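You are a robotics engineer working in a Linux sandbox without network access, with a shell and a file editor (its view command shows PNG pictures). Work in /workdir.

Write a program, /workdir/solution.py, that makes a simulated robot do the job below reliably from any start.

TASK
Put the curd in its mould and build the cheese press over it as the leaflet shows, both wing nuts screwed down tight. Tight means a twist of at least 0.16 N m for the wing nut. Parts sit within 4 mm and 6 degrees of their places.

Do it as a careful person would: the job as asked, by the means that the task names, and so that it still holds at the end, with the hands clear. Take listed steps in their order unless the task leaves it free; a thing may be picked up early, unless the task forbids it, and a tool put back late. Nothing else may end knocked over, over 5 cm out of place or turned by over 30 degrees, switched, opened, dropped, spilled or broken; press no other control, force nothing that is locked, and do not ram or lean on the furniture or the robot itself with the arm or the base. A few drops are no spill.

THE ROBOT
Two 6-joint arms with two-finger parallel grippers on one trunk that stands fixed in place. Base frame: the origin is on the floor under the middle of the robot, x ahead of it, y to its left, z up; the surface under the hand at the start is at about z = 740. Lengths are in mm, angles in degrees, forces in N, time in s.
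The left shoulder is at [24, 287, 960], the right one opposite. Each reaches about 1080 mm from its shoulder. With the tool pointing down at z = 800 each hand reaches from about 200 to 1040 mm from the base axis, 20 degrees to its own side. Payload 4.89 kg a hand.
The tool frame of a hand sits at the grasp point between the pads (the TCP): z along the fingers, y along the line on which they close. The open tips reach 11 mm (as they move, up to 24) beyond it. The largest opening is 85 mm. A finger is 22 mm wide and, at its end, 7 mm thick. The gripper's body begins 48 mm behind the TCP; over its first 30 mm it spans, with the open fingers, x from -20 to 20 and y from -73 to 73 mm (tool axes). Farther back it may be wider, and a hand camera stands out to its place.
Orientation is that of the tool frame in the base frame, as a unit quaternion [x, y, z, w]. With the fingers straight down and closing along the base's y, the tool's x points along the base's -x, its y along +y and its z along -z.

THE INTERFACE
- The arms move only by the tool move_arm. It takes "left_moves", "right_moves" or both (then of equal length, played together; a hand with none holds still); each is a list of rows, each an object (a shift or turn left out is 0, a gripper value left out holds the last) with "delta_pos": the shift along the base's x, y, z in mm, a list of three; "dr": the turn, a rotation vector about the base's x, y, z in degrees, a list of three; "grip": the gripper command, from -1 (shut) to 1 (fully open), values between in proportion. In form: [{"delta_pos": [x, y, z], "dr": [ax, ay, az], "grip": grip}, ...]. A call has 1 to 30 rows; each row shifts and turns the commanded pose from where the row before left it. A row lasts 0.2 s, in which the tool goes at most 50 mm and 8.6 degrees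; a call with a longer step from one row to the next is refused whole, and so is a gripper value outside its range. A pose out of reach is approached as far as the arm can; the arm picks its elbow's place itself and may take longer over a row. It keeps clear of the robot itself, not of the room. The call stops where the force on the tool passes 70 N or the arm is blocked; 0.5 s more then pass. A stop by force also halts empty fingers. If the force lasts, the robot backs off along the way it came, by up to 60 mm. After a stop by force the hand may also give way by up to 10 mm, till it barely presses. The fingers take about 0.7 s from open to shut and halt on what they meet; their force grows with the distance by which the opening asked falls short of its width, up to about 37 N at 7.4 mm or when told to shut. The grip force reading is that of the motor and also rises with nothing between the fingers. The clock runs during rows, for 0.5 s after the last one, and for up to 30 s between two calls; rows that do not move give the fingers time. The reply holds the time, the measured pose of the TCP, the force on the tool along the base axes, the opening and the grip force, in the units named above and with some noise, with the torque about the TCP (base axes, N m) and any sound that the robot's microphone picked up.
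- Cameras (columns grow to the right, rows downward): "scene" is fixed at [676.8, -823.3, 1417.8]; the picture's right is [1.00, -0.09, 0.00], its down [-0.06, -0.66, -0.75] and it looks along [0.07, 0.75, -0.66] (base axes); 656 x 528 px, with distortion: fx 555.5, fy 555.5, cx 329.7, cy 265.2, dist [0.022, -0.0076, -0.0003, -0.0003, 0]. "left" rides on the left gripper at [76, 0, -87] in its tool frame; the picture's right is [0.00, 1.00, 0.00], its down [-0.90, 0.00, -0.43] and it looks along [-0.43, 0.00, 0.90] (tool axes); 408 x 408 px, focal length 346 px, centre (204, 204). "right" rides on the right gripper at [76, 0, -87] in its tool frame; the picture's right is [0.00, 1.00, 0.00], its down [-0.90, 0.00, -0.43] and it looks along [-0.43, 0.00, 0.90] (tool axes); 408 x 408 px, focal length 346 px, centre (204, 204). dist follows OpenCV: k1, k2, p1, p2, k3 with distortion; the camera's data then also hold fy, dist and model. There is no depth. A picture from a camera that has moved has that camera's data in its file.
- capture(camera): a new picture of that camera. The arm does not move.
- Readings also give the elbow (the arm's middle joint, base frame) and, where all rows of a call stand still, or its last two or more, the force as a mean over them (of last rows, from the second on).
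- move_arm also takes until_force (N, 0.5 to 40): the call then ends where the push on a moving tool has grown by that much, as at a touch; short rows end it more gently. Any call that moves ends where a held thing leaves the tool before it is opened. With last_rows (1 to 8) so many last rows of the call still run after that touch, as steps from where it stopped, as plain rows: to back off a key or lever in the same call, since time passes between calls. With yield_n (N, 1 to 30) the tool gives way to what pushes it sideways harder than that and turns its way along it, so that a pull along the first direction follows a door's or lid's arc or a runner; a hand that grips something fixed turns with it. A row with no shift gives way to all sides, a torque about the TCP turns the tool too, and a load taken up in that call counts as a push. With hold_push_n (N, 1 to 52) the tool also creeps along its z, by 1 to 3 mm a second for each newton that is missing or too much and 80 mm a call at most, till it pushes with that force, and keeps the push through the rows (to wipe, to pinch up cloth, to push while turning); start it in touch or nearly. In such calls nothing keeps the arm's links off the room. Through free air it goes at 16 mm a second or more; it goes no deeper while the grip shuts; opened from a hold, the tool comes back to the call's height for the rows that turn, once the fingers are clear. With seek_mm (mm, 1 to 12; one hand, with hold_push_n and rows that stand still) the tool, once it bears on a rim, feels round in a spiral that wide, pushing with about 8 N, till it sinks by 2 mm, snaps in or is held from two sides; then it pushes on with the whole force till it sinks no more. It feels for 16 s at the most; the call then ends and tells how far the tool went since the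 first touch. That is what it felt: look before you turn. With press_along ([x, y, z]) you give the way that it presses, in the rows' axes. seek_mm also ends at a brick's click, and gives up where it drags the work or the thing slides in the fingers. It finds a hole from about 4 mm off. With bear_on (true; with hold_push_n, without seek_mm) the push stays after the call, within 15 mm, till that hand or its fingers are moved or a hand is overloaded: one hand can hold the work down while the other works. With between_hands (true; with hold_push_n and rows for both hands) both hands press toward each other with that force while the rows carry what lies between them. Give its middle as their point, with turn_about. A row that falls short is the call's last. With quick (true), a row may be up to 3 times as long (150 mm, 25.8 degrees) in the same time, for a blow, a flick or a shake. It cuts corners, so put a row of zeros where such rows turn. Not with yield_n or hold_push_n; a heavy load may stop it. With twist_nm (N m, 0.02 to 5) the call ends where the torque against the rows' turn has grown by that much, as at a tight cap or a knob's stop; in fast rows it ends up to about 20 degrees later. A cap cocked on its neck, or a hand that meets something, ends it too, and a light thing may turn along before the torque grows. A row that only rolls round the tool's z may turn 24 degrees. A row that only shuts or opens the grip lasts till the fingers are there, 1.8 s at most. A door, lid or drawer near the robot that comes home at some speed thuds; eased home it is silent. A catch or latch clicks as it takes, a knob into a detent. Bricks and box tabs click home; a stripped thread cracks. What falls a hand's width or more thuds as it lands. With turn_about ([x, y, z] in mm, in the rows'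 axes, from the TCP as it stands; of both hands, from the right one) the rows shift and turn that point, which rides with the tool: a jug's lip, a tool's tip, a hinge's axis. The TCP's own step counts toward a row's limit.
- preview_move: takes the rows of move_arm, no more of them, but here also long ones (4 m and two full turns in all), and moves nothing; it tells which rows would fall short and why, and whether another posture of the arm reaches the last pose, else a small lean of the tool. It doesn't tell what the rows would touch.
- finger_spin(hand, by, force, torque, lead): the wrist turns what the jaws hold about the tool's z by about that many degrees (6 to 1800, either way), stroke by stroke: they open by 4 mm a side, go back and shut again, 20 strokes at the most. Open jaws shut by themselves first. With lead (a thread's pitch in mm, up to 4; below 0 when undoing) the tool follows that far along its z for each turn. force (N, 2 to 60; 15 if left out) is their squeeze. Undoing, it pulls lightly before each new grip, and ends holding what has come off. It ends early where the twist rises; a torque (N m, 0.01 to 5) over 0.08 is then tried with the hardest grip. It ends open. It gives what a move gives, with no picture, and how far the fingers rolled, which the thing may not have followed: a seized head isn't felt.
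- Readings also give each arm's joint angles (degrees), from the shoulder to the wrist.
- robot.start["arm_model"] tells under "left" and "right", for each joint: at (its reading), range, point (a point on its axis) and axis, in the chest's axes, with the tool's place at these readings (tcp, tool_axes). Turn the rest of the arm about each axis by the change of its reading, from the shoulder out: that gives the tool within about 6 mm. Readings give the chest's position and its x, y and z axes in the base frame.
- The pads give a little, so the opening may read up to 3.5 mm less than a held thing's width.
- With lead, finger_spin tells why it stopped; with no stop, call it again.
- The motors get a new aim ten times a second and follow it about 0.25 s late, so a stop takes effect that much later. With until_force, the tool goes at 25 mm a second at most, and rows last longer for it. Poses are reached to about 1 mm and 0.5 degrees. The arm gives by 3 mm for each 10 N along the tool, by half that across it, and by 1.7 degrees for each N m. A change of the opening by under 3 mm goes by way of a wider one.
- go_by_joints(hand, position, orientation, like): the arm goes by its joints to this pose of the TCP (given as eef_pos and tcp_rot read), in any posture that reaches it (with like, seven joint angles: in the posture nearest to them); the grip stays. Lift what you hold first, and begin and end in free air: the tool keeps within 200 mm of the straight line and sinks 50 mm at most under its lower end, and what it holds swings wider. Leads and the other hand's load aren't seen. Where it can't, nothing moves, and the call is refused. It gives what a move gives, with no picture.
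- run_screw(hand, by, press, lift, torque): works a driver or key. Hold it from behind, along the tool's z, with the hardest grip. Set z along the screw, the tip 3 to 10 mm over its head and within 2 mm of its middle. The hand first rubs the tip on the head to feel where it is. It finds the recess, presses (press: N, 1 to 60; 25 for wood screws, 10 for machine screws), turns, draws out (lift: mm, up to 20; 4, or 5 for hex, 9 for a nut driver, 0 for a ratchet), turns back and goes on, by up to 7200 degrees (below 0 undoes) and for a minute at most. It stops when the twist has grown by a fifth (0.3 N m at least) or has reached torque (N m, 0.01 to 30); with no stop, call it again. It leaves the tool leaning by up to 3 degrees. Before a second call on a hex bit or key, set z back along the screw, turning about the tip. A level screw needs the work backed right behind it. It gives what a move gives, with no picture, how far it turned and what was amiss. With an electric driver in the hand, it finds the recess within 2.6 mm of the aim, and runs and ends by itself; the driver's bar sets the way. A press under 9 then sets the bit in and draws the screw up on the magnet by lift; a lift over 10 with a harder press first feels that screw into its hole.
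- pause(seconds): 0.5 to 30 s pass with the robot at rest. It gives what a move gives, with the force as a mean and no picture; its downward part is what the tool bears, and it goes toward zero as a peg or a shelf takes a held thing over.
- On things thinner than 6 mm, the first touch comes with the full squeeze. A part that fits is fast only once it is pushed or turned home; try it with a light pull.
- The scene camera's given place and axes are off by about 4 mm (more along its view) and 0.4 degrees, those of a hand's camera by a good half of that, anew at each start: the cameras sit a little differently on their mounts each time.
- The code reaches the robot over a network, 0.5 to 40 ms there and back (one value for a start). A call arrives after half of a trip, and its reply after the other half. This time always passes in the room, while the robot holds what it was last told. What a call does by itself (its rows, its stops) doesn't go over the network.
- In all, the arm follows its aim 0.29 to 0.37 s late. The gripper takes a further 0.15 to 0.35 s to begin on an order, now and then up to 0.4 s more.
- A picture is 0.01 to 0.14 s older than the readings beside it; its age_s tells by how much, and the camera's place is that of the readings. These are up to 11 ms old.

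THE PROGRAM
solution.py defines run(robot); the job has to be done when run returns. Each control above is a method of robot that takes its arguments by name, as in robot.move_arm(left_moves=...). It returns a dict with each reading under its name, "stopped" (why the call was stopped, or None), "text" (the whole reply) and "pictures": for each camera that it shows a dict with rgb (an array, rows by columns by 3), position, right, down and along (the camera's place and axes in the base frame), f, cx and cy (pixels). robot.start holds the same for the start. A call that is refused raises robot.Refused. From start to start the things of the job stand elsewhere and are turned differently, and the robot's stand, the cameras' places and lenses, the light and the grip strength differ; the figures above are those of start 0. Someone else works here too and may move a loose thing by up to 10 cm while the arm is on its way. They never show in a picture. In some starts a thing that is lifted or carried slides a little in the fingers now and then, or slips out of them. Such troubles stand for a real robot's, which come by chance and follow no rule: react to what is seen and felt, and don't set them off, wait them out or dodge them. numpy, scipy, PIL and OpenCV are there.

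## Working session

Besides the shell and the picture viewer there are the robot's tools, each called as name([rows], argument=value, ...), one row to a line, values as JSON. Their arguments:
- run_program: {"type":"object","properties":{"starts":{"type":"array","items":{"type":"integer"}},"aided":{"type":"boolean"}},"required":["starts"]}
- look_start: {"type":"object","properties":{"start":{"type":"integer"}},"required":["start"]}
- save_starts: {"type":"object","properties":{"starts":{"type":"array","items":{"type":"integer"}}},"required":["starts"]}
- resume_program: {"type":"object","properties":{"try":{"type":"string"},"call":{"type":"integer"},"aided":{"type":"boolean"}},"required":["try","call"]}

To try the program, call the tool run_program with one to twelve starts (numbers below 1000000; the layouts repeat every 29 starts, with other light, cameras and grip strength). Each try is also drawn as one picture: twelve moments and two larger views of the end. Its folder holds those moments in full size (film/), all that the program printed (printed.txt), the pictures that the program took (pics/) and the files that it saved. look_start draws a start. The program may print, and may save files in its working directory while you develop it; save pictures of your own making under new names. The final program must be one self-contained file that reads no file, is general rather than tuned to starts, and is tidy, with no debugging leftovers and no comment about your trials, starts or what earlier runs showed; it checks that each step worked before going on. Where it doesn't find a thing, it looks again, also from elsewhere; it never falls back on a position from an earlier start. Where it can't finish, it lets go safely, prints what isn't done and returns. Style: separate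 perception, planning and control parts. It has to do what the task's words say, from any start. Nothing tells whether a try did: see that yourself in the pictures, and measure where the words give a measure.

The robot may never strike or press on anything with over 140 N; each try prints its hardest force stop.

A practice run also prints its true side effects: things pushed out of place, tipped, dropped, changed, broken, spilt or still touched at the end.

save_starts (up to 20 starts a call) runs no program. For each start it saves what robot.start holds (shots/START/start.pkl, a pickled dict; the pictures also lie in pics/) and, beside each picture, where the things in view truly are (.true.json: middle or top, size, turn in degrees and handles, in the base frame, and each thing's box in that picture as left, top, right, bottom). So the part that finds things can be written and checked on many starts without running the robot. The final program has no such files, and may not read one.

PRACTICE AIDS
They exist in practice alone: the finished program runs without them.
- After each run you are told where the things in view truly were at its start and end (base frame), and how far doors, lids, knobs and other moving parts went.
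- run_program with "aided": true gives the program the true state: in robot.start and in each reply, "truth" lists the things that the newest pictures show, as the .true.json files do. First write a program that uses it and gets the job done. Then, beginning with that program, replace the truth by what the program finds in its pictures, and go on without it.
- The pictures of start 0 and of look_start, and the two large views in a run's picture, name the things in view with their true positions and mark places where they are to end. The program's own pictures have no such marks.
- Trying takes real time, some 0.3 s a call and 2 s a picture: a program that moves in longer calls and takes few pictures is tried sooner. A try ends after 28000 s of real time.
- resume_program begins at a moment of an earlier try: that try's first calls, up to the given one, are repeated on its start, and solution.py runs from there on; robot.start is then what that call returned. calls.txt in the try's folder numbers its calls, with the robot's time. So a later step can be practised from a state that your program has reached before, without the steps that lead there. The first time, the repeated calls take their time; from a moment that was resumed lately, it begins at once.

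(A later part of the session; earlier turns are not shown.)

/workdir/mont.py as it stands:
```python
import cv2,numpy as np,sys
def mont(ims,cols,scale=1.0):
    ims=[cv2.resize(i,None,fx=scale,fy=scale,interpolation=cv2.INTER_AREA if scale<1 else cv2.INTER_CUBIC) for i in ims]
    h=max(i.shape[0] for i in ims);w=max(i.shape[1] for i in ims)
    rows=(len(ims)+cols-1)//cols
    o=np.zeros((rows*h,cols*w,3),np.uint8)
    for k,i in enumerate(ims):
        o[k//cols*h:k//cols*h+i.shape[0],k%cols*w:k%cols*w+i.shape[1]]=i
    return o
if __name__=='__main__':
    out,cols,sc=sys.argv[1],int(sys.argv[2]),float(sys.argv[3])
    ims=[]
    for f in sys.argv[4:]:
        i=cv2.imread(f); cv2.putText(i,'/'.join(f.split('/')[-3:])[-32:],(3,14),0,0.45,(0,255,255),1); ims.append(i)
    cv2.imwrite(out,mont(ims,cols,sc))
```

```bash
cd /workdir && cat src/a_head.py src/b_cat.py src/e_arm.py src/devtail.py mk.sh
```

```text
"""Builds a cheese press over the curd, as the leaflet shows.

The file has five parts: geometry, the catalogue of the press's parts, perception (pictures to
poses), planning (poses to grasps, viewpoints and routes) and control (the arms and the job).
Lengths are in mm, angles in degrees, forces in N; a pose is a 4 x 4 matrix in the base frame.
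"""
from dataclasses import dataclass
from functools import lru_cache
from itertools import product

import cv2
import numpy as np
from scipy import ndimage
from scipy.spatial import ConvexHull
from scipy.spatial.transform import Rotation

# ------------------------------------------------------------------------------------------------
# Geometry
# ------------------------------------------------------------------------------------------------

X, Y, UP = np.eye(3)
FLAT = np.array([1.0, 1.0, 0.0])


def unit(v):
    v = np.asarray(v, float)
    return v / np.maximum(np.linalg.norm(v, axis=-1, keepdims=True), 1e-9)


def spin(axis, degrees):
    return Rotation.from_rotvec(unit(axis) * degrees, degrees=True).as_matrix()


def turn_between(before, after):
    """The rotation vector that takes one attitude into another."""
    return Rotation.from_matrix(after @ before.T).as_rotvec(degrees=True)


def heading(degrees):
    return np.array([np.cos(np.radians(degrees)), np.sin(np.radians(degrees)), 0.0])


def bearing(v):
    return np.degrees(np.arctan2(v[1], v[0]))


def angle(a, b):
    return np.degrees(np.arccos(np.clip(unit(a) @ unit(b), -1, 1)))


def apart(a, b):
    """The distance between points as seen from above."""
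    return np.linalg.norm(np.asarray(a)[..., :2] - np.asarray(b)[..., :2], axis=-1)


def wrap(degrees, period=360):
    return (degrees + period / 2) % period - period / 2


def pose(attitude=np.eye(3), position=(0, 0, 0)):
    T = np.eye(4)
    T[:3, :3], T[:3, 3] = attitude, position
    return T


def shifted(T, by):
    return pose(T[:3, :3], T[:3, 3] + by)


def backed(tool, by):
    """The tool's pose after it has drawn back along its fingers."""
    return shifted(tool, -by * tool[:3, 2])


def turned(T, attitude, about):
    """The pose T after a turn about a point."""
    return pose(attitude @ T[:3, :3], about + attitude @ (T[:3, 3] - about))


def place(T, points):
    return np.asarray(points, float) @ T[:3, :3].T + T[:3, 3]


def inverse(T):
    return pose(T[:3, :3].T, -T[:3, :3].T @ T[:3, 3])


def down(yaw):
    """The tool pointing down; at yaw 0 its camera is on the side of the robot."""
    return spin(UP, yaw) @ np.diag([-1.0, 1.0, -1.0])


def lathe(*profile, at=(0, 0), sides=36):
    """The corners of a turned shape with the given (radius, height) profile."""
    rim = np.array([heading(360 * i / sides) for i in range(sides)])
    return np.concatenate([rim * radius + [*at, z] for radius, z in profile])


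def block(xs, ys, zs):
    return np.array(list(product(xs, ys, zs)), float)


class Solid:
    """A shape made of convex pieces, with sample points along all of its edges.

    marks are circles drawn on level faces: (radius, height, +1 on top or -1 below, x).
    A solid with a mouth (its radius) is hollow, and what stands inside can be seen through there.
    Edges lower than seen_from are left out: a wall that mirrors the ground shows no foot.
    """

    def __init__(self, pieces, marks=(), spacing=4.0, mouth=0.0, seen_from=-np.inf):
        self.pieces, self.mouth, self.planes, samples = pieces, mouth, [], []
        for corners in pieces:
            hull = ConvexHull(corners)
            self.planes.append(np.unique(hull.equations.round(5), axis=0))
            for one, neighbours in enumerate(hull.neighbors):
                for other in neighbours[neighbours > one]:
                    faces = hull.equations[[one, other]]
                    if faces[0, :3] @ faces[1, :3] < 0.9999:
                        ends = np.intersect1d(hull.simplices[one], hull.simplices[other])
                        samples += self._along(*corners[ends], faces, spacing)
        for radius, z, side, x in marks:
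            rim = lathe((radius / 0.99, z), at=(x, 0), sides=22)
            for a, b in zip(rim, np.roll(rim, 1, axis=0)):
                samples += self._along(a, b, np.array([[0, 0, side, -side * z]] * 2), 99)
        samples = [sample for sample in samples if sample[0][2] > seen_from]
        self.points, self.tangents, self.faces, self.lengths = map(np.array, zip(*samples))
        bend = np.sum(self.faces[:, 0, :3] * self.faces[:, 1, :3], axis=1)
        self.sharp = (bend < 0.85) | (bend > 0.9999)
        self.outward = unit(self.faces[:, :, :3].sum(axis=1))
        self.corners = np.concatenate(pieces)
        self.middle = (self.corners.min(axis=0) + self.corners.max(axis=0)) / 2
        self.half = self.corners.max(axis=0) - self.middle
        self.radius = np.linalg.norm(self.corners - self.middle, axis=1).max()

    @staticmethod
    def _along(a, b, faces, spacing):
        length = np.linalg.norm(b - a)
        count = max(1, round(length / spacing))
        return [(a + (b - a) * (i + 0.5) / count, (b - a) / length, faces, length / count)
                for i in range(count)]

    def edges_seen(self, eyes):
        """For eyes in the solid's frame: which samples are on its outline, and which on creases."""
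        facing = (eyes @ self.faces.reshape(-1, 4)[:, :3].T + self.faces[..., 3].ravel()) > 0
        one, other = facing[..., 0::2], facing[..., 1::2]
        return one ^ other, one & other & self.sharp

    def distance(self, points, limit):
        """About how near the points come to the solid (in its frame), if nearer than limit."""
        points = points[np.all(np.abs(points - self.middle) < self.half + limit, axis=1)]
        return min((points @ planes[:, :3].T + planes[:, 3]).max(axis=1).min(initial=limit)
                   for planes in self.planes)

    def hides(self, points, eye):
        """Which of the points the solid hides from the eye (all in the solid's frame)."""
        hidden = np.zeros(len(points), bool)
        for planes in self.planes:
            start = points @ planes[:, :3].T + planes[:, 3] + 0.4
            slope = (eye - points) @ planes[:, :3].T
            cross = -start / np.where(np.abs(slope) < 1e-9, 1e-9, slope)
            enter = np.where(slope < 0, cross, 0).max(axis=1)
            leave = np.where(slope >= 0, cross, np.inf)
            way_out = np.minimum(leave.min(axis=1), 1)
            crossed = enter < way_out
            if self.mouth:
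                by_wall = apart(points + way_out[:, None] * (eye - points), (0, 0)) > self.mouth
                crossed &= (enter > 0) | by_wall | (planes[leave.argmin(axis=1), 2] < 0.99)
            hidden |= crossed
        return hidden



# ------------------------------------------------------------------------------------------------
# Catalogue: the parts (origin in the middle of the underside, z up), the hand and the leaflet
# ------------------------------------------------------------------------------------------------

TABLE = 740.0
ROD_X, ROD_TOP, PEG_SHOULDER = 77.0, 219.0, 18.0
LEVELS = np.array([0, 10, 16, PEG_SHOULDER])  # table, peg board, bar, peg


@dataclass(eq=False)
class Kind:
    name: str
    colour: str
    solid: Solid
    round: bool = True
    reversible: bool = False


def wing(side):
    outline = [(6.5, 1.5), (10.5, 3.5), (21, 14.5), (20.5, 22), (13.5, 22), (6.5, 12)]
    return np.array([(side * x, y, z) for x, z in outline for y in (-1.8, 1.8)])


def bore(radius, top, bottom=0, x=0):
    return [(radius, top, 1, x), (radius, bottom, -1, x)]


BASE = Kind("base", "dark wood", Solid(
    [block((-104.6, 104.6), (-61.6, 61.6), (1, 34))]
    + [lathe((4, 34), (4, ROD_TOP), at=(x, 0), sides=12) for x in (-ROD_X, ROD_X)],
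    [(44.5, 36.5, 1, 0), (48.5, 36.5, 1, 0)], 5), round=False)
BOARD = Kind("peg board", "dark wood", Solid(
    [block((-99.5, 99.5), (-49.5, 49.5), (0, 10))]), round=False)
PEG = Kind("peg", "dark wood", Solid(
    [lathe((8, 10), (8, PEG_SHOULDER), sides=12), lathe((3, PEG_SHOULDER), (3, 24), sides=8)]))
PEG_PLACES = block((-65, 0, 65), (-26, 26), (0,))
SAUCER = Kind("saucer", "grey", Solid([lathe((36, 0), (59, 12))], mouth=58))
PAN = Kind("pan", "grey", Solid(
    [lathe((42, 0), (52.2, 20.5))], [(50, 20.5, 1, 0)], mouth=51, seen_from=1))
MOULD = Kind("mould", "grey", Solid(
    [lathe((34.5, 0), (34.5, 74))], [(31.5, 74, 1, 0)], mouth=31))
CURD = Kind("curd", "cream", Solid(
    [lathe((24, 0), (28.5, 5), (28.5, 49), (24, 54))]), reversible=True)
FOLLOWER = Kind("follower", "pale wood", Solid(
    [lathe((28.6, 0), (29.4, 12)), lathe((7, 12), (7, 30), (5, 33), sides=18)], spacing=3))
PUSHER = Kind("pusher", "blue", Solid(
    [lathe((23, 0), (23, 36))], bore(7.3, 36), 3), reversible=True)
BAR = Kind("bar", "pale wood", Solid(
    [block((-98, 98), (-16, 16), (0, 16))], bore(4.4, 16, x=-ROD_X) + bore(4.4, 16, x=ROD_X)),
    round=False, reversible=True)
SPRING = Kind("spring", "red", Solid(
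    [lathe((8.5, 0.5), (8.5, 27.5), sides=24)], bore(5.5, 27.5, 0.5), 2), reversible=True)
WASHER = Kind("washer", "grey", Solid(
    [lathe((12.5, 0), (12.5, 5))], bore(4.2, 5), 2.5), reversible=True)
NUT = Kind("wing nut", "brass", Solid(
    [lathe((8, 0), (8, 12), sides=24), wing(1), wing(-1)], bore(3.6, 12), 2), round=False)
PITCH = 1.25


@dataclass(eq=False)
class Thing:
    kind: Kind
    pose: np.ndarray
    quality: float = 0.0

    @property
    def middle(self):
        return place(self.pose, self.kind.solid.middle)

    @property
    def corners(self):
        return place(self.pose, self.kind.solid.corners)

    @property
    def tilt(self):
        return angle(self.pose[:3, 2], UP)

    @property
    def flipped(self):
        """The pose with the other end up."""
        return turned(self.pose, spin(self.pose[:3, 0], 180), self.middle)

    def distance(self, points, limit):
        return self.kind.solid.distance(place(inverse(self.pose), points), limit)

    def gap(self, other, limit):
        """About how much air there is between two things, if less than limit."""
        sizes = self.kind.solid.radius + other.kind.solid.radius
        if np.linalg.norm(self.middle - other.middle) > sizes + limit:
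            return limit
        return min(a.kind.solid.distance(place(inverse(a.pose) @ b.pose, b.kind.solid.points), limit)
                   for a, b in ((self, other), (other, self)))


@dataclass(eq=False)
class Seat:
    """A step of the leaflet. Heights are above the table: level is that of the part's underside
    in its place, entry that of the rim or tip which it has to get past."""
    kind: Kind
    level: float
    entry: float
    x: float = 0.0
    centred_on: Kind = BASE
    tips_above: float = 0.0
    part: Thing = None

    @property
    def on_rod(self):
        return self.entry == ROD_TOP


def leaflet():
    """The steps in their order."""
    def pair(kind, level, **more):
        return [Seat(kind, level, ROD_TOP, x, **more) for x in (-ROD_X, ROD_X)]

    return [Seat(PAN, 34, 38), Seat(MOULD, 38, 56),
            Seat(CURD, 42, 112, centred_on=MOULD, tips_above=114),
            Seat(FOLLOWER, 96, 112, centred_on=MOULD), Seat(PUSHER, 108, 129, centred_on=FOLLOWER),
            Seat(BAR, 144, ROD_TOP), *pair(SPRING, 160), Seat(BAR, 188, ROD_TOP),
            *pair(WASHER, 204, tips_above=205), *pair(NUT, 209)]


MOUNT = pose(spin(Y, -25.47) @ spin(UP, 90), (76, 0, -86.7))
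WIDE_OPEN = 85.0


def tip_reach(opening):
    """How far the finger tips stand out beyond the TCP at this opening."""
    return -32.8 + np.sqrt(57.0 ** 2 - (opening / 2 - 5.8) ** 2)


def finger_pieces(opening):
    """The pads and knuckles at this opening, as convex pieces in the tool frame."""
    half, tip = opening / 2, tip_reach(opening)
    pad = np.concatenate([block((-11, 11), (half, half + 7), (tip,)),
                          block((-11, 11), (half, half + 12.5), (tip - 7, tip - 38))])
    knuckle = np.concatenate([block((-14, 14), (half, half + 15), (tip - 34,)),
                              block((-20, 20), (half - 4, half + 31), (tip - 45,)),
                              block((-20, 20), (half - 4, 45 + 0.33 * opening), (-48, -78))])
    return [piece * [1, side, 1] for piece in (pad, knuckle) for side in (1, -1)]


@lru_cache(maxsize=None)
def hand(opening):
    """The whole hand with its camera, at an opening in whole mm."""
    body = [block((-22, 22), (-45, 45), (-48, -98)), lathe((42, -96), (42, -205), sides=12),
            block((20, 100), (-18, 18), (-76, -115)), block((-58, -20), (-18, 18), (-78, -120))]
    return Kind("hand", "grey", Solid(finger_pieces(opening) + body, spacing=7))


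PADS = Kind("open pads", "grey", Solid(
    [np.concatenate([block((11,), (44, 49.1), (-26.7, 10.8)),
                     block((-11,), (42.5, 49.1), (-26.7, 10.8))]) * [1, side, 1]
     for side in (1, -1)], spacing=1.5))



# ------------------------------------------------------------------------------------------------
# Control
# ------------------------------------------------------------------------------------------------

LIGHT, FIRM = 3.0, 6.0  # the forces at which a feeling move ends


class Mishap(Exception):
    """A step has gone wrong; it can be tried again after a fresh look."""


class Stuck(Exception):
    """The job cannot go on."""


def rows_between(start, goal, step):
    shift, turn = goal[:3, 3] - start[:3, 3], turn_between(start[:3, :3], goal[:3, :3])
    count = int(max(np.linalg.norm(shift) / step, np.linalg.norm(turn) / 8.3)) + 1
    return [{"delta_pos": list(shift / count), "dr": list(turn / count)}] * count


def grip_row(opening):
    return {"grip": 2 * opening / WIDE_OPEN - 1}


class Arm:
    """One arm with its gripper and its camera; load is the thing that it carries, by the grasp."""

    def __init__(self, robot, side):
        start = robot.start
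        self.robot, self.side, self.camera = robot, side, Camera()
        self.link = Linkage(np.add(start["chest position"], start["arm_model"][side]["point"][0]))
        self.load = self.grasp = None
        self.read(start)

    def read(self, reply):
        attitude = Rotation.from_quat(reply[f"{self.side}_tcp_rot"]).as_matrix()
        self.tool = pose(attitude, reply[f"{self.side}_eef_pos"])
        self.opening = reply[f"{self.side}_opening"]
        self.twist = -np.dot(reply[f"{self.side}_moment"], attitude[:, 2])
        if self.load:
            self.load.pose = self.tool @ inverse(self.grasp.hold)

    def pause(self, seconds=0.5):
        self.read(self.robot.pause(seconds=seconds))

    def look(self):
        self.pause()
        picture = self.robot.capture(camera=self.side)["pictures"][self.side]
        return View(picture, self.camera, self.tool, self.opening)

    def is_pinching(self, width):
        return max(1.5, width - 5) < self.opening < width + 5

    def play(self, rows, **options):
        """Plays rows of moves, and tells whether the robot stopped them early."""
        for first in range(0, len(rows), 30):
            reply = self.robot.move_arm(**{f"{self.side}_moves": rows[first:first + 30]}, **options)
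            self.read(reply)
            if reply["stopped"] and self.load:
                self.pause(1)
            if self.load and self.opening < max(1.5, self.grasp.width - 12):
                raise Mishap(f"The {self.load.kind.name} has slipped from the fingers")
            if reply["stopped"]:
                return True
        return False

    def follow(self, route, opening=None):
        """Goes through free air: up to the route's first pose, across, and down to its last."""
        legs = [rows_between(a, b, 40) for a, b in zip([self.tool] + route, route)]
        corner = {} if opening is None else grip_row(opening)
        stopped = self.play(legs[0] + [corner] + sum(legs[1:-1], []) + [{}] + legs[-1] * (len(legs) > 1))
        if stopped or np.linalg.norm(self.tool[:3, 3] - route[-1][:3, 3]) > 15:
            raise Mishap(f"The {self.side} arm was held up on its way")

    def feel(self, goal, force):
        """Goes slowly to the goal, and tells whether it has touched something before that."""
        return self.play(rows_between(self.tool, goal, 4), until_force=force)

    def settle(self, goal, within):
        """Corrects the last small error, which matters most across the vertical."""
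        for _ in range(7):
            shift = goal[:3, 3] - self.tool[:3, 3]
            turn = turn_between(self.tool[:3, :3], goal[:3, :3])
            if max(np.linalg.norm(shift * [1, 1, 0.5]), np.linalg.norm(turn * [0.6, 0.6, 1.3])) < within:
                return
            if self.play(rows_between(np.eye(4), pose(spin(turn, 0.7 * np.linalg.norm(turn)), 0.7 * shift), 4)):
                raise Mishap(f"The {self.side} arm has met something")

    def open_to(self, opening):
        self.load = None
        self.play([grip_row(opening)])

    def back_off(self):
        """Draws the open fingers back the way that they came in."""
        self.play(rows_between(self.tool, self.link.drawn_in(backed(self.tool, APPROACH)), 12))

    def seek(self):
        """Feels round for the hole under what it holds, and lets it sink in."""
        self.play([{}] * 3, hold_push_n=2, seek_mm=3)

    def roll(self, degrees, step, **options):
        """Turns the hand clockwise about the vertical, and tells whether the robot stopped it early."""
        count = int(abs(degrees) / step) + 1
        return self.play([{"dr": [0, 0, -degrees / count]}] * count, **options)

    def mean_twist(self):
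        """The torque with which the hand bears clockwise on what it holds."""
        twists = []
        for _ in range(3):
            self.pause()
            twists.append(self.twist)
        return np.mean(twists)


# ---- development only ----
import json, pickle, time, traceback
LOG = open('log.txt', 'w'); STATE = dict(job=None, n=0, truth=[], clock=0, reply=None)
np.set_printoptions(precision=1, suppress=True, linewidth=200)
NAMES = {'press base': BASE, 'peg board': BOARD, 'curd saucer': SAUCER, 'whey pan': PAN, 'cheese mould': MOULD, 'wrapped curd': CURD, 'follower disc': FOLLOWER, 'blue pusher': PUSHER, 'press bar': BAR, 'press spring': SPRING, 'thick washer': WASHER, 'wing nut': NUT}
_print = print
def log(*a): _print(f"{STATE['clock']:6.1f} c{STATE.get('calls',0)}", *a, file=LOG, flush=True)
def print(*a): log('##', *a); a[0].endswith('in its place.') or _print(*a)
class Spy:
    def __init__(s, robot): s.robot, s.start, s.Refused = robot, robot.start, robot.Refused
    def note(s, r): STATE['clock'] = r.get('clock', STATE['clock']); STATE['calls'] = STATE.get('calls', 0) + 1
    def pause(s, **k):
        r = s.robot.pause(**k); s.note(r); STATE['reply'] = r; return r
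    def capture(s, **k):
        r = s.robot.capture(**k); s.note(r); STATE['truth'] = r.get('truth') or []; return r
    def move_arm(s, **k):
        r = s.robot.move_arm(**k); s.note(r); STATE['reply'] = r
        h = 'left' if 'left_moves' in k else 'right'; rows = k.pop(h + '_moves')
        d = sum(np.array(w.get('delta_pos', [0, 0, 0.])) for w in rows); a = np.linalg.norm(sum(np.array(w.get('dr', [0, 0, 0.])) for w in rows))
        sound = [l for l in r['text'].split('\n') if any(w in l.lower() for w in ('sound', 'hear', 'thud', 'crack', 'click', 'microph'))]
        log(f"   {h[0]} n{len(rows)} d{d} a{a:.1f} {k or ''} -> {np.array(r[h+'_eef_pos'])} F{np.array(r[h+'_wrist_force'])} M{r[h+'_moment']} w{r[h+'_opening']} g{r[h+'_grasp_force']}", 'STOP ' + r['stopped'][:150] if r['stopped'] else '', sound or '')
        return r
def tell(t):
    c = [u for u in STATE['truth'] if NAMES.get(u['name']) is t.kind]; s = f"{t.kind.name} q{t.quality:.2f} {t.middle} z{t.pose[2,3]:.1f} tilt{t.tilt:.1f} yaw{bearing(t.pose[:3,0]):.1f}"
    if c:
        u = min(c, key=lambda u: np.linalg.norm(np.array(u['centre']) - t.middle)); s += f" | err{t.middle - u['centre']} foot{u['foot_top_z'][0]} tilt{u['tilt']} yaw{u['yaw']}"
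    return s
def wrap_fn(name):
    f = globals()[name]
    def g(*a, **k):
        t0 = time.process_time(); r = f(*a, **k); log(f"  {name} {time.process_time()-t0:.1f}s", tell(r)); return r
    globals()[name] = g
for _n in ('refit', 'refit_held', 'recognise', 'relocate'): wrap_fn(_n)
def wrap_method(name):
    f = getattr(Job, name)
    def g(s, *a, **k):
        log('>', name, *[x.kind.name if hasattr(x, 'kind') else x.name if isinstance(x, Kind) else f'w{x.width:.0f}/{x.opening:.0f} lean{angle((x.start@x.hold)[:3,2],-UP):.0f}' if isinstance(x, Grasp) else '' for x in a]); return f(s, *a, **k)
    setattr(Job, name, g)
for _n in ('survey', 'sweep', 'inspect', 'search', 'pinch', 'set_down', 'lay_out', 'fill', 'put_on', 'lower', 'check_seated', 'start_nut', 'screw', 'bear_on', 'tighten', 'reach_nut', 'bring_base_within_reach', 'finish'): wrap_method(_n)
_look = Arm.look
def look(s):
    v = _look(s); j = STATE['job']; n = STATE['n'] = STATE['n'] + 1; r = STATE['reply']
    cv2.imwrite(f'v{n:03d}.png', v.rgb[:, :, ::-1].astype(np.uint8)); things = j.bench.things if j.bench else []
    pickle.dump(dict(side=s.side, tool=s.tool, opening=s.opening, f=v.focal, centre=v.centre, mount=s.camera.mount, colour=s.camera.table_colour, things=[(t.kind.name, t.pose) for t in things], load=things.index(s.load) if s.load in things else None, truth=STATE['truth']), open(f'v{n:03d}.pkl', 'wb'))
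    log(f"  look v{n:03d} {s.tool[:3,3]} F{np.array(r[s.side+'_wrist_force'])} M{r[s.side+'_moment']}"); return v
Arm.look = look
_survey = Job.survey
def survey(s):
    _survey(s); b = s.bench
    pickle.dump((b.bare, b.inland, b.room, [(t.kind.name, t.pose) for t in b.things]), open('bench.pkl', 'wb'))
    for t in b.things:
        if t.kind is not PEG: log('  map', tell(t))
Job.survey = survey
_init = Job.__init__
def init(s, robot): STATE['job'] = s; _init(s, Spy(robot))
Job.__init__ = init
_run = run
def run(robot):
    try: _run(robot)
    except Exception: log(traceback.format_exc()); _print(traceback.format_exc()[-600:])
#!/bin/bash
# mk.sh [dev] : assembles solution.py
cd /workdir && cat src/[a-f]_*.py > solution.py && { [ "$1" = dev ] && cat src/devtail.py >> solution.py; python3 -c "import ast;ast.parse(open('solution.py').read())" && wc -l solution.py; }
```

```bash
cd /workdir && cat src/d_plan.py; cat tmp/mock.py
```

```text
# ------------------------------------------------------------------------------------------------
# Planning
# ------------------------------------------------------------------------------------------------

APPROACH = 45.0  # from how far back the hand comes straight in


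class Linkage:
    """The geometry of one arm, in the posture that it starts in."""
    UPPER, FORE, OFFSET, WRIST, TOOL, GIRTH = 425.0, 392.0, 134.0, 100.0, 242.0, 47.0
    LOW = np.array([-165, -90, 10, -60, 15, -166.0])
    HIGH = np.array([165, 108, 158, 268, 165, 166.0])

    def __init__(self, shoulder):
        self.shoulder, self.side = shoulder, np.sign(shoulder[1])

    def joints(self, T):
        """The six joint angles for a pose of the tool; the elbow is straight if it is too far."""
        x, z = T[:3, 0], T[:3, 2]
        wrist = T[:3, 3] - self.TOOL * z - self.shoulder
        reach = np.sqrt(max(wrist[:2] @ wrist[:2] - self.OFFSET ** 2, 1))
        swivel = bearing(wrist) + np.degrees(np.arctan2(self.side * self.OFFSET, reach))
        ahead, aside = heading(swivel), heading(swivel + 90)
        dip = np.arctan2(-z[2], z @ ahead)
        link = np.sin(dip) * ahead + np.cos(dip) * UP
        out, up = reach - self.WRIST * np.sin(dip), wrist[2] - self.WRIST * np.cos(dip)
        bend = (out ** 2 + up ** 2 - self.UPPER ** 2 - self.FORE ** 2) / (2 * self.UPPER * self.FORE)
        elbow = np.arccos(np.clip(bend, -1, 1))
        lift = np.arctan2(out, up) - np.arctan2(self.FORE * np.sin(elbow),
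                                                self.UPPER + self.FORE * np.cos(elbow))
        swing = np.arccos(np.clip(-self.side * (z @ aside), -1, 1))
        roll = np.arctan2(self.side * (np.cross(link, x) @ z), -link @ x)
        angles = np.degrees([lift, elbow, lift + elbow + np.pi / 2 - dip, swing, roll])
        return np.array([-self.side * swivel, *angles])

    def reaches(self, T):
        q = self.joints(T)
        return bool(np.all((q > self.LOW) & (q < self.HIGH)))

    def turn_left(self, T):
        """How far the wrist can still turn clockwise."""
        return self.side * self.joints(T)[5] + self.HIGH[5]

    def drawn_in(self, T):
        """The pose itself, or one as much nearer to the shoulder as it takes to reach it."""
        for _ in range(50):
            if self.joints(T)[2] > self.LOW[2]:
                break
            T = shifted(T, 4 * unit((self.shoulder - T[:3, 3]) * FLAT))
        return T

    def _axes(self, q):
        ahead, aside = heading(-self.side * q[0]), heading(90 - self.side * q[0])
        slopes = np.radians([q[1], q[1] + q[2], q[1] + q[2] - q[3] + 90, q[1] + q[2] - q[3] + 180])
        return -self.side * aside, np.outer(np.sin(slopes), ahead) + np.outer(np.cos(slopes), UP)

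    def attitude(self, q):
        inward, (_, _, link, forward) = self._axes(q)
        z = np.sin(np.radians(q[4])) * forward + np.cos(np.radians(q[4])) * inward
        x = spin(-self.side * z, q[5]) @ -link
        return np.stack([x, np.cross(z, x), z], axis=1)

    def spine(self, T):
        """Points along the middle of the forearm and the wrist."""
        inward, (upper, fore, link, _) = self._axes(self.joints(T))
        legs = [self.shoulder + self.UPPER * upper, self.FORE * fore, self.OFFSET * inward,
                self.WRIST * link]
        bends = np.cumsum(legs, axis=0)
        return np.concatenate([np.linspace(a, b, 12) for a, b in zip(bends, bends[1:])])


@dataclass(eq=False)
class Grip:
    """A place to pinch a part: its y is the closing line, its z the plain way in; depth is how
    far the finger tips best go past it."""
    frame: np.ndarray
    width: float
    depth: float


def grip(at, width, depth, attitude=down(0)):
    return Grip(pose(attitude, at), width, depth)


# The first grip of each kind is the one to build with; the others serve to lay it out afresh.
GRIPS = {
    BASE: [grip((ROD_X, 0, 200), 8, 14)],
    PAN: [grip((0, 47.3, 16), 4, 8, spin(X, -26.5) @ down(0))],
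    MOULD: [grip((0, 0, 60), 69, 18)],
    CURD: [grip((0, 0, 43), 57, 10)],
    FOLLOWER: [grip((0, 0, 24), 14, 9), grip((0, 0, 6), 59, 6)],
    PUSHER: [grip((0, 0, 23), 46, 12)],
    BAR: [grip((-8, 0, 9), 32, 7), grip((50, 0, 9), 32, 7), grip((-50, 0, 9), 32, 7)],
    SPRING: [grip((0, 0, 18), 17.5, 10)],
    WASHER: [grip((0, 0, 3), 25, 4)],
    NUT: [grip((0, 0, 7), 16, 5.5), grip((0, 0, 18), 42, 8, down(90)), grip((16, 0, 17), 3.6, 4)],
}

# A nut on its rod isn't squeezed, for an off-centre grip would rock the press. The pads stand
# loosely beside the hub, and their edges take the wings along after a lag.
CRANK_HOLD, CRANK_OPENING, CRANK_LAG = pose(down(0), (0, 0, 27)), 21.0, 37.0
WINGS_CLEAR = 54.0  # the opening at which the hand turns freely round the wings


@dataclass(eq=False)
class Grasp:
    """start is the part's pose, chosen among those that look alike; hold is the tool's pose in it."""
    link: Linkage
    start: np.ndarray
    hold: np.ndarray
    width: float
    opening: float


def cheapest(options, extra_cost):
    """Of (cost, option) pairs, the one that is cheapest with its extra cost added, or None."""
    best = None
    for cost, option in sorted(options, key=lambda pair: pair[0]):
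        if best and cost >= best[0]:
            break
        cost += extra_cost(option)
        if cost < (best[0] if best else np.inf):
            best = cost, option
    return best


def lowest(tool, opening):
    return (hand(round(opening)).solid.corners @ tool[2, :3]).min() + tool[2, 3]


def gaps(bench, link, tool, opening, ignored=(), load=None, limit=12.0):
    """The air that the arm, the hand and its load leave to each obstacle, up to a limit."""
    movers = [Thing(hand(round(opening)), tool)] + ([load] if load else [])
    spine = link.spine(tool)
    found = [min(thing.distance(spine, link.GIRTH + limit) - link.GIRTH,
                 *(mover.gap(thing, limit) for mover in movers))
             for thing in bench.things if thing not in ignored]
    found += [bench.room_at(np.concatenate([mover.corners for mover in movers])).min(),
              bench.room_at(spine).min() - link.GIRTH, spine[:, 2].min() - link.GIRTH - TABLE - 15]
    return np.minimum(found, limit)


def crowding(bench, link, tool, width, opening, ignored):
    """What it costs to come in to this pose open and to close there; infinite if it can't be."""
    if not (link.reaches(tool) and link.reaches(backed(tool, APPROACH))):
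        return np.inf
    least = np.inf
    for back, wide in ((0, opening), (0, width), (APPROACH / 2, opening), (APPROACH, opening)):
        least = np.minimum(least, gaps(bench, link, backed(tool, back), wide, ignored))
        if least.min() < 0.8:
            return np.inf
    q = link.joints(tool)
    return 9 * np.sum((1 - least / 12) ** 3) + abs(q[5]) / 120 + max(0, 30 - q[2]) / 20


def holds(thing, plain):
    """The (cost, start, hold, width) of ways to pinch a thing; plain ones are those to build with."""
    kind = thing.kind
    ends = [thing.pose, thing.flipped] if kind.reversible and thing.tilt > 45 else [thing.pose]
    starts = [end @ pose(spin(UP, yaw)) for end in ends
              for yaw in range(0, 360, 15 if kind.round else 180)]
    leans = [(roll, pose(spin(Y, pitch) @ spin(X, roll)))
             for pitch in ((0,) if plain else range(0, 360, 10))
             for roll in ((0,) if plain or kind.round else (0, -9, 9, -17, 17))]
    grips = enumerate(GRIPS[kind][:1] if plain else GRIPS[kind])
    for (rank, pinch), start, (roll, lean) in product(grips, starts, leans):
        frame = start @ pinch.frame @ lean
        slant, skew, steep = frame[2, :3] * [1, 1, -1]
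        if steep < 0.5 or abs(skew) > 0.46:
            continue
        touches = place(start @ pinch.frame, np.outer([1, -1], Y) * pinch.width / 2)
        tip, height = tip_reach(pinch.width), touches[:, 2].min() - TABLE - 0.6
        off_table = np.sign(slant) * max(0, 11 - height / (abs(slant) + steep)) * (abs(slant) > 0.15)
        for shy, dodge in product((0, 3, 6), (0,) if plain else (0, -6, 6)):
            tool = frame @ pose(position=(off_table + dodge, 0, pinch.depth - tip))
            tool = backed(tool, shy + max(0, TABLE + 0.6 - lowest(tool, pinch.width)) / steep)
            cover = min(tip - place(inverse(tool), touches)[:, 2].max(), 11 - abs(off_table + dodge))
            if cover > 0.6:
                cost = (np.degrees(np.arccos(min(steep, 1))) / 12 + abs(roll) / 5 + 1.5 * rank
                        + 0.7 * shy + 0.3 * abs(dodge) + 0.8 * max(0, 4 - cover))
                yield cost, start, inverse(start) @ tool, pinch.width


def rough_holds(thing):
    """Holds from above across whatever comes between the pads; the thing may shift in them."""
    for yaw, dodge in product(range(0, 360, 15), (0, -6, 6)):
        frame = pose(down(yaw), thing.middle) @ pose(position=(dodge, 0, 0))
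        points = place(inverse(frame) @ thing.pose, thing.kind.solid.points)
        across = points[np.abs(points[:, 0]) < 11, 1]
        width, depth = np.ptp(across), min(6, thing.middle[2] - TABLE - 1)
        if width < 72:
            tool = frame @ pose(position=(0, across.min() + width / 2, depth - tip_reach(width)))
            yield 14 + 0.3 * abs(dodge) + width / 8, thing.pose, inverse(thing.pose) @ tool, width


def grasps(links, options):
    """Each way to pinch a thing with each arm, the fingers opened wide or just enough."""
    for (cost, start, hold, width), link, spare in product(options, links, (19, 10)):
        cost += 2.5 * (spare < 19) + apart(start[:3, 3], link.shoulder) / 400
        yield cost, Grasp(link, start, hold, width, min(width + spare, WIDE_OPEN))


def picking_cost(bench, thing, grasp):
    tool = grasp.start @ grasp.hold
    if lowest(tool, grasp.opening) < TABLE + 0.3 or not grasp.link.reaches(tool):
        return np.inf
    if thing.kind is not PAN and Thing(hand(round(grasp.width + 6)), tool).gap(thing, 3) < 0.3:
        return np.inf
    failures = sum(np.linalg.norm(tool[:3, 3] - failed[:3, 3]) < 6
                   and np.abs(tool - failed)[:3, :3].max() < 0.3 for failed in bench.failed_grasps)
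    if failures > 1:
        return np.inf
    return 8 * failures + crowding(bench, grasp.link, tool, grasp.width, grasp.opening, [thing])


def seatings(bench, link, seat, target, hold, ignored):
    """The cost and the yaw with which this arm best brings a part to its seat, or None."""
    width = GRIPS[seat.kind][0].width
    options = []
    for yaw in range(0, 360, 180 if seat.kind is BAR else 10):
        tool = target @ pose(spin(UP, yaw)) @ hold
        if link.reaches(shifted(tool, UP * (seat.entry - seat.level + 25))):
            options.append((abs(link.turn_left(tool) - 315) / 10 * (seat.kind is NUT), yaw))
    return cheapest(options, lambda yaw: crowding(
        bench, link, target @ pose(spin(UP, yaw)) @ hold, width, width + 10, ignored))


def builders(bench, links, seat, target, ignored):
    """The arms that can bring a part to this seat, each with what that costs."""
    pinch = GRIPS[seat.kind][0]
    hold = backed(pinch.frame, tip_reach(pinch.width) - pinch.depth)
    found = {link: seatings(bench, link, seat, target, hold, ignored) for link in links}
    return {link: best[0] for link, best in found.items() if best}


def plan_plain_grasp(bench, able, thing):
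    """The cost and the grasp with which a thing can go straight to its seat, or None."""
    if thing.tilt > 0.5:
        return None
    options = [(cost + able[grasp.link], grasp) for cost, grasp in grasps(able, holds(thing, True))]
    return cheapest(options, lambda grasp: picking_cost(bench, thing, grasp))


def plan_stroke(link, nut):
    """The pose astride a nut's wings that leaves the wrist most room to turn it."""
    tools = [nut.pose @ pose(spin(UP, yaw)) @ CRANK_HOLD for yaw in (0, 180)]
    return max(tools, key=lambda tool: link.turn_left(tool) * link.reaches(tool))


def plan_cranking_arm(bench, links, nut, ignored):
    """The arm that best reaches a nut on its rod, or None."""
    options = [(apart(nut.middle, link.shoulder) / 100, link) for link in links]
    best = cheapest(options, lambda link: crowding(
        bench, link, plan_stroke(link, nut), CRANK_OPENING, WINGS_CLEAR, ignored))


def burdens(thing, loose):
    """The smaller parts that lie on a thing or lean against it."""
    return [other for other in loose
            if other.kind.solid.radius < 0.7 * thing.kind.solid.radius and other.gap(thing, 3) < 3]


def laid_out(thing, start, hold, width, opening):
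    """The most upright pose on the table that the hand can give a thing with this hold."""
    for leaving in (0, 10, 20, 30, 45, 60, 75, 90, 180):
        rest = Thing(thing.kind, levelled(start, start[:3, 3], leaving))
        rest.pose = shifted(rest.pose, UP * (TABLE - rest.corners[:, 2].min()))
        tool = rest.pose @ hold
        if tool[2, 2] < -0.45 and min(lowest(tool, width), lowest(tool, opening)) > TABLE - 1.2:
            return rest
    return None


def free_places(bench, thing, links, avoided):
    """The (cost, point) of open places on the table that the arms reach with ease."""
    taken = (bench.room <= 0) | (bench.inland < 25)
    for other in [other for other in bench.things if other is not thing] + list(avoided):
        taken |= footprint(other.corners, taken.shape, AREA[0, 0])
    space = CELL * ndimage.distance_transform_edt(~taken) - thing.kind.solid.half[:2].min()
    cost = np.maximum(0, 75 - space) / 8 + apart(AREA, thing.middle) / 120
    for link in links:
        far = apart(AREA, link.shoulder)
        cost += np.maximum(0, np.abs(far - 640) - 170) / 25 + np.maximum(0, far - 885) / 3
    cost[space < 14] = np.inf
    for _ in range(10):
        cell = np.unravel_index(np.argmin(cost), cost.shape)
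        if np.isfinite(cost[cell]):
            yield cost[cell], AREA[cell]
            cost[apart(AREA, AREA[cell]) < 40] = np.inf


def plan_rest(bench, thing, grasp, builder, avoided=()):
    """A pose on open table to which the grasp can bring the thing, handy for the builder, or None."""
    rest = laid_out(thing, grasp.start, grasp.hold, grasp.width, grasp.opening)
    if rest is None:
        return None
    options = []
    for cost, point in free_places(bench, thing, {grasp.link, builder}, avoided):
        cost += 25 * (plan_plain_grasp(bench, {builder: 0}, Thing(thing.kind, pose(position=point))) is None)
        moved = shifted(rest.pose, (point - rest.middle) * FLAT)
        options += [(cost + abs(yaw) / 150, turned(moved, spin(UP, yaw), point))
                    for yaw in range(-180, 180, 20)]

    def extra_cost(goal):
        there = Thing(thing.kind, goal)
        if not grasp.link.reaches(goal @ grasp.hold) or bench.at(bench.inland, there.corners).min() < 12:
            return np.inf
        air = min(there.gap(other, 30) for other in bench.things + list(avoided) if other is not thing)
        if min(air, bench.room_at(there.corners).min()) < 12:
            return np.inf
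        return (30 - air) / 6 + crowding(bench, grasp.link, goal @ grasp.hold, grasp.width,
                                         grasp.opening, [thing])

    best = cheapest(options, extra_cost)


def plan_laying_out(bench, links, thing, builder, avoided=()):
    """A grasp and a goal that leave the thing in the open and as upright as can be, or None."""
    options = []
    for cost, start, hold, width in [*holds(thing, False), *rough_holds(thing)]:
        rest = laid_out(thing, start, hold, width, min(width + 19, WIDE_OPEN))
        if rest:
            lean = angle((rest.pose @ hold)[:3, 2], -UP)
            options.append((cost + lean / 25 + rest.tilt / 7 + 14 * (rest.tilt > 25), start, hold, width))
    options = [(cost + 2 * (grasp.link is not builder), grasp) for cost, grasp in grasps(links, options)]
    for _ in range(6):
        best = cheapest(options, lambda grasp: picking_cost(bench, thing, grasp))
        if best is None:
            return None
        grasp = best[1]
        goal = plan_rest(bench, thing, grasp, builder, avoided)
        if goal is not None:
            return grasp, goal
        options = [(cost, other) for cost, other in options if other.link is not grasp.link
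                   or angle(other.hold[:3, 2], grasp.hold[:3, 2]) > 5]
    return None


def plan_views(bench, link, thing):
    """Up to three poses of the tool from which its camera sees the thing from well-spread sides."""
    options = []
    for yaw, lean, further in product(range(0, 360, 20), (0, 15, 30), (0, 60, 140)):
        attitude = down(yaw) @ spin(Y, -lean)
        sight = attitude @ MOUNT[:3, 2]
        eye = thing.middle - sight * (150 + thing.kind.solid.radius + further)
        tool = pose(attitude, eye - attitude @ MOUNT[:3, 3])
        if link.reaches(tool) and lowest(tool, WIDE_OPEN) > thing.corners[:, 2].max() + 38:
            options.append((lean / 8 + further / 30 + abs(link.joints(tool)[5]) / 60, tool))

    def extra_cost(tool):
        eye = (tool @ MOUNT)[:3, 3]
        top = thing.middle + UP * thing.kind.solid.half[2]
        hidden = any(other.kind.solid.hides(place(inverse(other.pose), [top]),
                                            place(inverse(other.pose), eye))[0]
                     for other in bench.things if other is not thing)
        if gaps(bench, link, tool, WIDE_OPEN, limit=20).min() < 20:
            return np.inf
        return 8 * hidden

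    chosen = []
    for _ in range(3):
        sights = [(tool @ MOUNT)[:3, 2] for tool in chosen]
        nearness = [max([0] + [40 - angle((tool @ MOUNT)[:3, 2], sight) for sight in sights])
                    for _, tool in options]
        best = cheapest([(cost + near / 3, tool) for (cost, tool), near in zip(options, nearness)
                         if near < 30], extra_cost)
        chosen += [best[1]] if best else []
    return sorted(chosen, key=lambda tool: link.joints(tool)[5])


def plan_calibration(link, base):
    """Poses over the base that turn the camera to three sides of it."""
    sides = [down(yaw - 20 * link.side) for yaw in (-110, 0, 110)]
    return [pose(side, base.middle * FLAT + back * side[:, 0] + UP * (TABLE + height))
            for side, back, height in zip(sides, (50, 30, 20), (300, 265, 265))]


def plan_lookouts(bench, link, point):
    """Poses from which the camera overlooks the table around a point, from three sides."""
    point = np.minimum(point, [np.inf, bench.wall - 240, np.inf])
    sides = [down(bearing(point - link.shoulder) + yaw) for yaw in (-60, 0, 60)]
    return [pose(side, point * FLAT + 70 * side[:, 0] + UP * (TABLE + 290)) for side in sides]


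def plan_high_route(link, start, goal):
    """A route above all that can stand on the table, for when the map isn't to be trusted."""
    height = max(start[2, 3], goal[2, 3], TABLE + 290)
    return [link.drawn_in(shifted(T, UP * height)) for T in ground_track(link, start, goal)] + [goal]


def ground_track(link, start, goal):
    """Poses at no height on the straight way from start to goal, turned as the wrist turns best."""
    first, last = link.joints(start), link.joints(goal)
    turn = np.linalg.norm(turn_between(start[:3, :3], goal[:3, :3]))
    count = int(max(apart(start[:3, 3], goal[:3, 3]) / 30, max(abs(last[5] - first[5]) - 30, turn) / 8)) + 2
    return [pose(link.attitude(q), at * FLAT) for q, at in
            zip(np.linspace(first, last, count), np.linspace(start[:3, 3], goal[:3, 3], count))]


def plan_route(bench, link, start, goal, opening, floor, load=None):
    """Poses that lead straight up, across no higher than the way demands, and down to the goal."""
    line = ground_track(link, start, goal)

    def is_clear(tool):
        carried = load and Thing(load.kind, tool @ inverse(start) @ load.pose)
        if min(lowest(tool, opening), carried.corners[:, 2].min() if load else np.inf) < floor:
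            return False
        return gaps(bench, link, tool, opening, [load], carried, 22).min() >= 22

    heights = []
    for T in line:
        height = max(min(start[2, 3], goal[2, 3]), heights[-1] - 30 if heights else start[2, 3])
        while height < TABLE + 380 and not is_clear(link.drawn_in(shifted(T, UP * height))):
            height += 10
        heights.append(height)
    heights[-1] = max(heights[-1], goal[2, 3])
    steps = np.abs(np.subtract.outer(*[np.arange(len(line))] * 2))
    heights = np.max(heights - 30 * np.maximum(steps - 1, 0), axis=1)
    return [link.drawn_in(shifted(T, UP * height)) for T, height in zip(line, heights)] + [goal]


def sweep_of(base, shift):
    return [Thing(BASE, shifted(base.pose, share * shift)) for share in (0.3, 0.65, 1)]


def plan_drag(bench, links, base, loose):
    """The least shift of the base that brings both rods within reach, and the parts in its way."""
    tops = place(base.pose, block((-ROD_X, 0, ROD_X), (0,), (ROD_TOP + 75,)))
    shifts = [length * heading(way) for length in range(10, 160, 10) for way in range(0, 360, 15)]
    options = [(np.linalg.norm(shift), shift) for shift in [np.zeros(3)] + shifts
               if all(any(link.reaches(pose(down(0), top + shift)) for link in links) for top in tops)]

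    def in_the_way(shift):
        sweep = sweep_of(base, shift)
        return [thing for thing in bench.things if thing is not base and shift.any()
                and min(thing.gap(ghost, 20) for ghost in sweep) < min(20, thing.gap(base, 20) - 1)]

    def extra_cost(shift):
        there = Thing(BASE, shifted(base.pose, shift))
        fixed = [thing.gap(there, 20) for thing in in_the_way(shift) if thing not in loose]
        if shift.any() and min(fixed + [bench.at(bench.inland, there.corners).min()]) < 10:
            return np.inf
        return 30 * len(in_the_way(shift))

    best = cheapest(options, extra_cost)
    return best and (best[1], in_the_way(best[1]))
exec(open('dev.py').read())
KINDS={k.name:k for k in list(NM.values())+[PEG]}
class Refused(Exception): pass
def load_bench(lay):
    b=Bench.__new__(Bench);b.bare,b.inland,b.room,th=pickle.load(open(f'tmp/bench{lay}.pkl','rb'));b.things=[Thing(KINDS[n],p,0.8) for n,p in th];b.failed_grasps=[];b.wall=AREA[b.inland>0][:,1].max()+80;return b
class Mock:
    Refused=Refused
    def __init__(s):
        s.T={'left':pose(down(0),(593,139,1030)),'right':pose(down(0),(611,-456,1090))};s.w={'left':85.,'right':85.};s.clock=0;s.calls=0;s.m=0;s.width=0;s.pinched=None;s.notes=[]
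        s.start=dict(s.reply(),**{'chest position':[0,0,960],'arm_model':{'left':{'point':[[60,420,0]]},'right':{'point':[[60,-420,0]]}}})
    def reply(s,stopped=None):
        r={'stopped':stopped}
        for h in s.T: r.update({h+'_tcp_rot':Rotation.from_matrix(s.T[h][:3,:3]).as_quat(),h+'_eef_pos':s.T[h][:3,3].copy(),h+'_opening':s.w[h],h+'_moment':[0,0,s.m]})
        return r
    def pause(s,seconds): s.clock+=seconds;s.calls+=1;return s.reply()
    def note(s,t):
        if t not in s.notes: s.notes.append(t)
    def move_arm(s,left_moves=None,right_moves=None,**k):
        h='left' if left_moves else 'right';rows=left_moves or right_moves;assert 1<=len(rows)<=30;s.calls+=1;s.clock+=0.5
        arm=[a for a in job.arms.values() if a.side==h][0];s.m=0
        for r in rows:
            d=np.array(r.get('delta_pos',[0,0,0.]));dr=np.array(r.get('dr',[0,0,0.]));s.clock+=0.2
            assert np.linalg.norm(d)<=50 and (np.linalg.norm(dr)<=8.6 or (np.linalg.norm(dr)<=24 and angle(abs(dr@s.T[h][:3,2])*s.T[h][:3,2],dr*np.sign(dr@s.T[h][:3,2]))<.5)),r
            T=s.T[h]=pose(Rotation.from_rotvec(dr,degrees=True).as_matrix()@s.T[h][:3,:3],s.T[h][:3,3]+d)
            if 'grip' in r:
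                assert -1<=r['grip']<=1,r
                w=(r['grip']+1)*42.5;w=w if w>0 else (16 if s.pinched is None or job.seats[-2].part and not job.seats[-1].part and s.pinched is job.seats[-2].part else s.width);s.clock+=0.7*(abs(w-s.w[h])>1);s.w[h]=w
            q=arm.link.joints(T)
            if np.any(q<arm.link.LOW-[3,3,5,3,3,6]) or np.any(q>arm.link.HIGH+[3,3,3,3,3,6]): s.note(f'reach {h} {STAGE[0]} {np.flatnonzero((q<arm.link.LOW)|(q>arm.link.HIGH))}')
            ld=arm.load and Thing(arm.load.kind,T@inverse(arm.grasp.hold))
            if np.linalg.norm(d)>5 or np.linalg.norm(dr)>4 and 'twist_nm' not in k and 'hold_push_n' not in k:
                ign=[arm.load,s.pinched];g=gaps(job.bench,arm.link,T,s.w[h],ign,ld,limit=4)
                if g.min()<0.5:
                    names=[t.kind.name for t in job.bench.things if t not in ign]+['fixture','fixture-arm','table-arm'];s.note(f'hit {names[np.argmin(g)]} {STAGE[0]} {g.min():.0f}')
            if 'until_force' in k and ld:
                if ld.corners[:,2].min()<TABLE-0.01 and d[2]<0:
                    s.T[h]=shifted(T,UP*(TABLE-ld.corners[:,2].min()));return s.reply('touch')
                if ld.kind is NUT and ld.pose[2,3]<958 and ld.pose[2,3]>940: s.T[h]=shifted(T,UP*(958-ld.pose[2,3]));return s.reply('touch')
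                if ld.kind is NUT and d[2]>0 and 950<ld.pose[2,3]<965: return s.reply('pull')
            if 'twist_nm' in k:
                s.turned=getattr(s,'turned',{});key=tuple((T[:2,3]/40).round());s.turned[key]=s.turned.get(key,0)+np.linalg.norm(dr)
                if s.turned[key]>9/PITCH*360: s.m=0.25;return s.reply('twist')
        return s.reply()
STAGE=[''];MOVED=[]
def refit(thing,views,others): return Thing(thing.kind,thing.pose.copy(),0.8)
def refit_held(thing,view,others): return Thing(thing.kind,thing.pose.copy(),0.8)
def recognise(guess,views,others=()):
    t=min([t for t in ALL if t.kind is guess.kind],key=lambda t:np.linalg.norm(t.middle-guess.middle));p=t.pose
    if t.tilt<25 and t in MOVED or t.tilt<1: p=levelled(p,t.middle);p[2,3]=TABLE if p[2,3]<TABLE+6 else p[2,3]
    return Thing(t.kind,p.copy(),0.8)
def shows_top(t,v): return True
def relocate(b,r,v,o): return Thing(BASE,b.pose.copy(),0.8)
def look(s): s.pause();s.robot.clock+=0;s.robot.pics=getattr(s.robot,'pics',0)+1;return None
Arm.look=look
def survey(s):
    s.sweep(0);s.bench=B
    for link,arm in s.arms.items(): s.views_from(arm,plan_calibration(link,s.base))
    for t in list(B.things):
        if t.kind in(SPRING,NUT): STAGE[0]='inspect';n=[len(plan_views(B,l,t)) for l in s.arms];max(n)<3 and robot.note(f'views {n}');s.inspect_again(t)
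Job.survey=survey
Job.search=lambda s,kind,near=None,views=None:recognise(Thing(kind,pose(position=near-kind.solid.middle)),None)
_p=Job.pinch
def pinch(s,thing,grasp):
    robot.width=grasp.width;robot.pinched=thing;tool=grasp.start@grasp.hold;STAGE[0]=thing.kind.name
    g=gaps(s.bench,grasp.link,tool,grasp.opening,[thing]).min()
    OUT.append(f"{thing.kind.name.split()[-1][:4]}{'LR'[int(grasp.link.side<0)]}"+(f'(t{thing.tilt:.0f},l{angle(tool[:3,2],-UP):.0f},w{grasp.width:.0f})' if thing.tilt>.5 or tool[2,2]>-.99 and thing.kind is not PAN else '')+(f'[g{g:.1f}]' if g<4 else ''))
    return _p(s,thing,grasp)
Job.pinch=pinch
_s=Job.set_down
def set_down(s,arm,goal): MOVED.append(arm.load);OUT.append(f'>{Thing(arm.load.kind,goal).tilt:.0f}');_s(s,arm,goal)
Job.set_down=set_down
_t=Job.tighten
def tighten(s): robot.pinched=None;robot.width=16;STAGE[0]='tighten';return _t(s)
Job.tighten=tighten
_print=print
def print(*a):
    if not a[0].endswith(('in its place.','N m.')) and not a[0].startswith('Not done') and '{'+a[0]+'}' not in OUT[-1:]: OUT.append('{'+a[0]+'}')
for lay in map(int,sys.argv[1:]):
    B=load_bench(lay);ALL=list(B.things);robot=Mock();OUT=[];t0=time.time();STAGE[0]='survey'
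    job=Job(robot);job.bench=B
    try: job.do()
    except (Mishap,Stuck) as e: OUT.append(f'STOP {e}')
    job.finish()
    _print(lay,f'cpu {time.time()-t0:.0f} sim {robot.clock:.0f} calls {robot.calls} pics {robot.pics}',' '.join(OUT).replace('{The press is built and tight.}','OK'),robot.notes,flush=True)
```

```bash
cd /workdir && export OMP_NUM_THREADS=1 OPENBLAS_NUM_THREADS=1 && ./mk.sh && cat dev.py | head -30 && (timeout 250 python3 tmp/mock.py 24 2 2>&1 | tail -8 & timeout 250 python3 tmp/mock.py 14 9 2>&1 | tail -8; wait)
```

```text
1939 solution.py
import glob,json,pickle,time,sys
for _f in sorted(glob.glob('/workdir/src/[a-f]_*.py')): exec(compile(open(_f).read(),_f,'exec'))
from mont import mont
np.set_printoptions(precision=2,suppress=True,linewidth=200)
NM={'press base':BASE,'peg board':BOARD,'curd saucer':SAUCER,'whey pan':PAN,'cheese mould':MOULD,'wrapped curd':CURD,'follower disc':FOLLOWER,'blue pusher':PUSHER,'press bar':BAR,'press spring':SPRING,'thick washer':WASHER,'wing nut':NUT}
def mount_of(f,p):
    import re,os
    lay=int(re.search(r'start(\d+)',f).group(1));n=os.path.basename(f)
    h='left' if n[:3] in('svL',) or n[:4]=='call' or n[:3] in('pan','mou','cur','fol','pus') else 'right'
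    if not os.path.exists(f'/workdir/shots/{lay}/start.pkl'): return MOUNT
    d=pickle.load(open(f'/workdir/shots/{lay}/start.pkl','rb'));q=d['pictures'][h]
    return inverse(pose(Rotation.from_quat(d[h+'_tcp_rot']).as_matrix(),d[h+'_eef_pos']))@pose(Rotation.from_matrix(np.stack([q['right'],q['down'],q['along']],1)).as_matrix(),q['position'])
def oldview(f,cam,w=85):
    p=pickle.load(open(f,'rb'))[0];C=pose(np.stack([p['right'],p['down'],p['along']],1),p['position'])
    v=View(p,cam,pose(Rotation.from_matrix(C[:3,:3]).as_matrix(),C[:3,3])@inverse(MOUNT),w);v.name=f;return v
def tthing(t):
    k=NM[t['name']];c=np.array(t['centre'],float);z=t['foot_top_z'][0]
    return Thing(k,pose(spin(UP,t['yaw']),[c[0],c[1],z if not t['tilt'] else c[2]-k.solid.middle[2]]))
def dataset(d):
    cl,cr=Camera(),Camera()
    sv=[oldview(f'{d}/sv{h}{k}.pkl',c) for h,c in(('L',cl),('R',cr)) for k in range(4)]
    cl.learn_colour(sv[:4]);cr.learn_colour(sv[4:])
    cal=[oldview(f'{d}/cal{h}{k}.pkl',c) for h,c in(('l',cl),('r',cr)) for k in range(3)]
    tr=[t for t in json.load(open(d+'/truth.json')) if t['name'] in NM]
    return cl,cr,sv,cal,tr
def draw(v,things,others=(),s=2,box=None,mask=True):
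    im=(255*(v.rgb[:,:,::-1]/255)**(1/1.4)).astype(np.uint8);im=cv2.resize(im,None,fx=s,fy=s,interpolation=cv2.INTER_CUBIC)
    if mask:
        cs,_=cv2.findContours(cv2.resize(v.clear,None,fx=s,fy=s).astype(np.uint8),cv2.RETR_LIST,cv2.CHAIN_APPROX_NONE);cv2.drawContours(im,cs,-1,(255,128,0),1)
    for t in things:
24 cpu 23 sim 7567 calls 8953 pics 166 panL moulL curdL follL pushL barR spriR spriR barR washR washR nutL nutR STOP a step has failed too often []
2 cpu 19 sim 1178 calls 655 pics 100 panL moulL curdL follL pushL nutR >0 barR spriR spriR[g3.6] barR(t0,l10,w32) >0 barR washR washR nutR nutR(t0,l10,w16) >0 nutR OK []
14 cpu 33 sim 7813 calls 9078 pics 195 baseL panL moulL curdL follL pushL barR >0 barL[g3.1] spriR spriR >0 spriL barR >0 barL washL washL nutL nutR(t0,l20,w42) >0 nutL STOP a step has failed too often []
9 cpu 27 sim 7630 calls 8997 pics 172 panL moulL curdL follL pushL barR spriL spriL(t89,l30,w18) >0 spriL barR washR washR nutR nutR STOP a step has failed too often []
```

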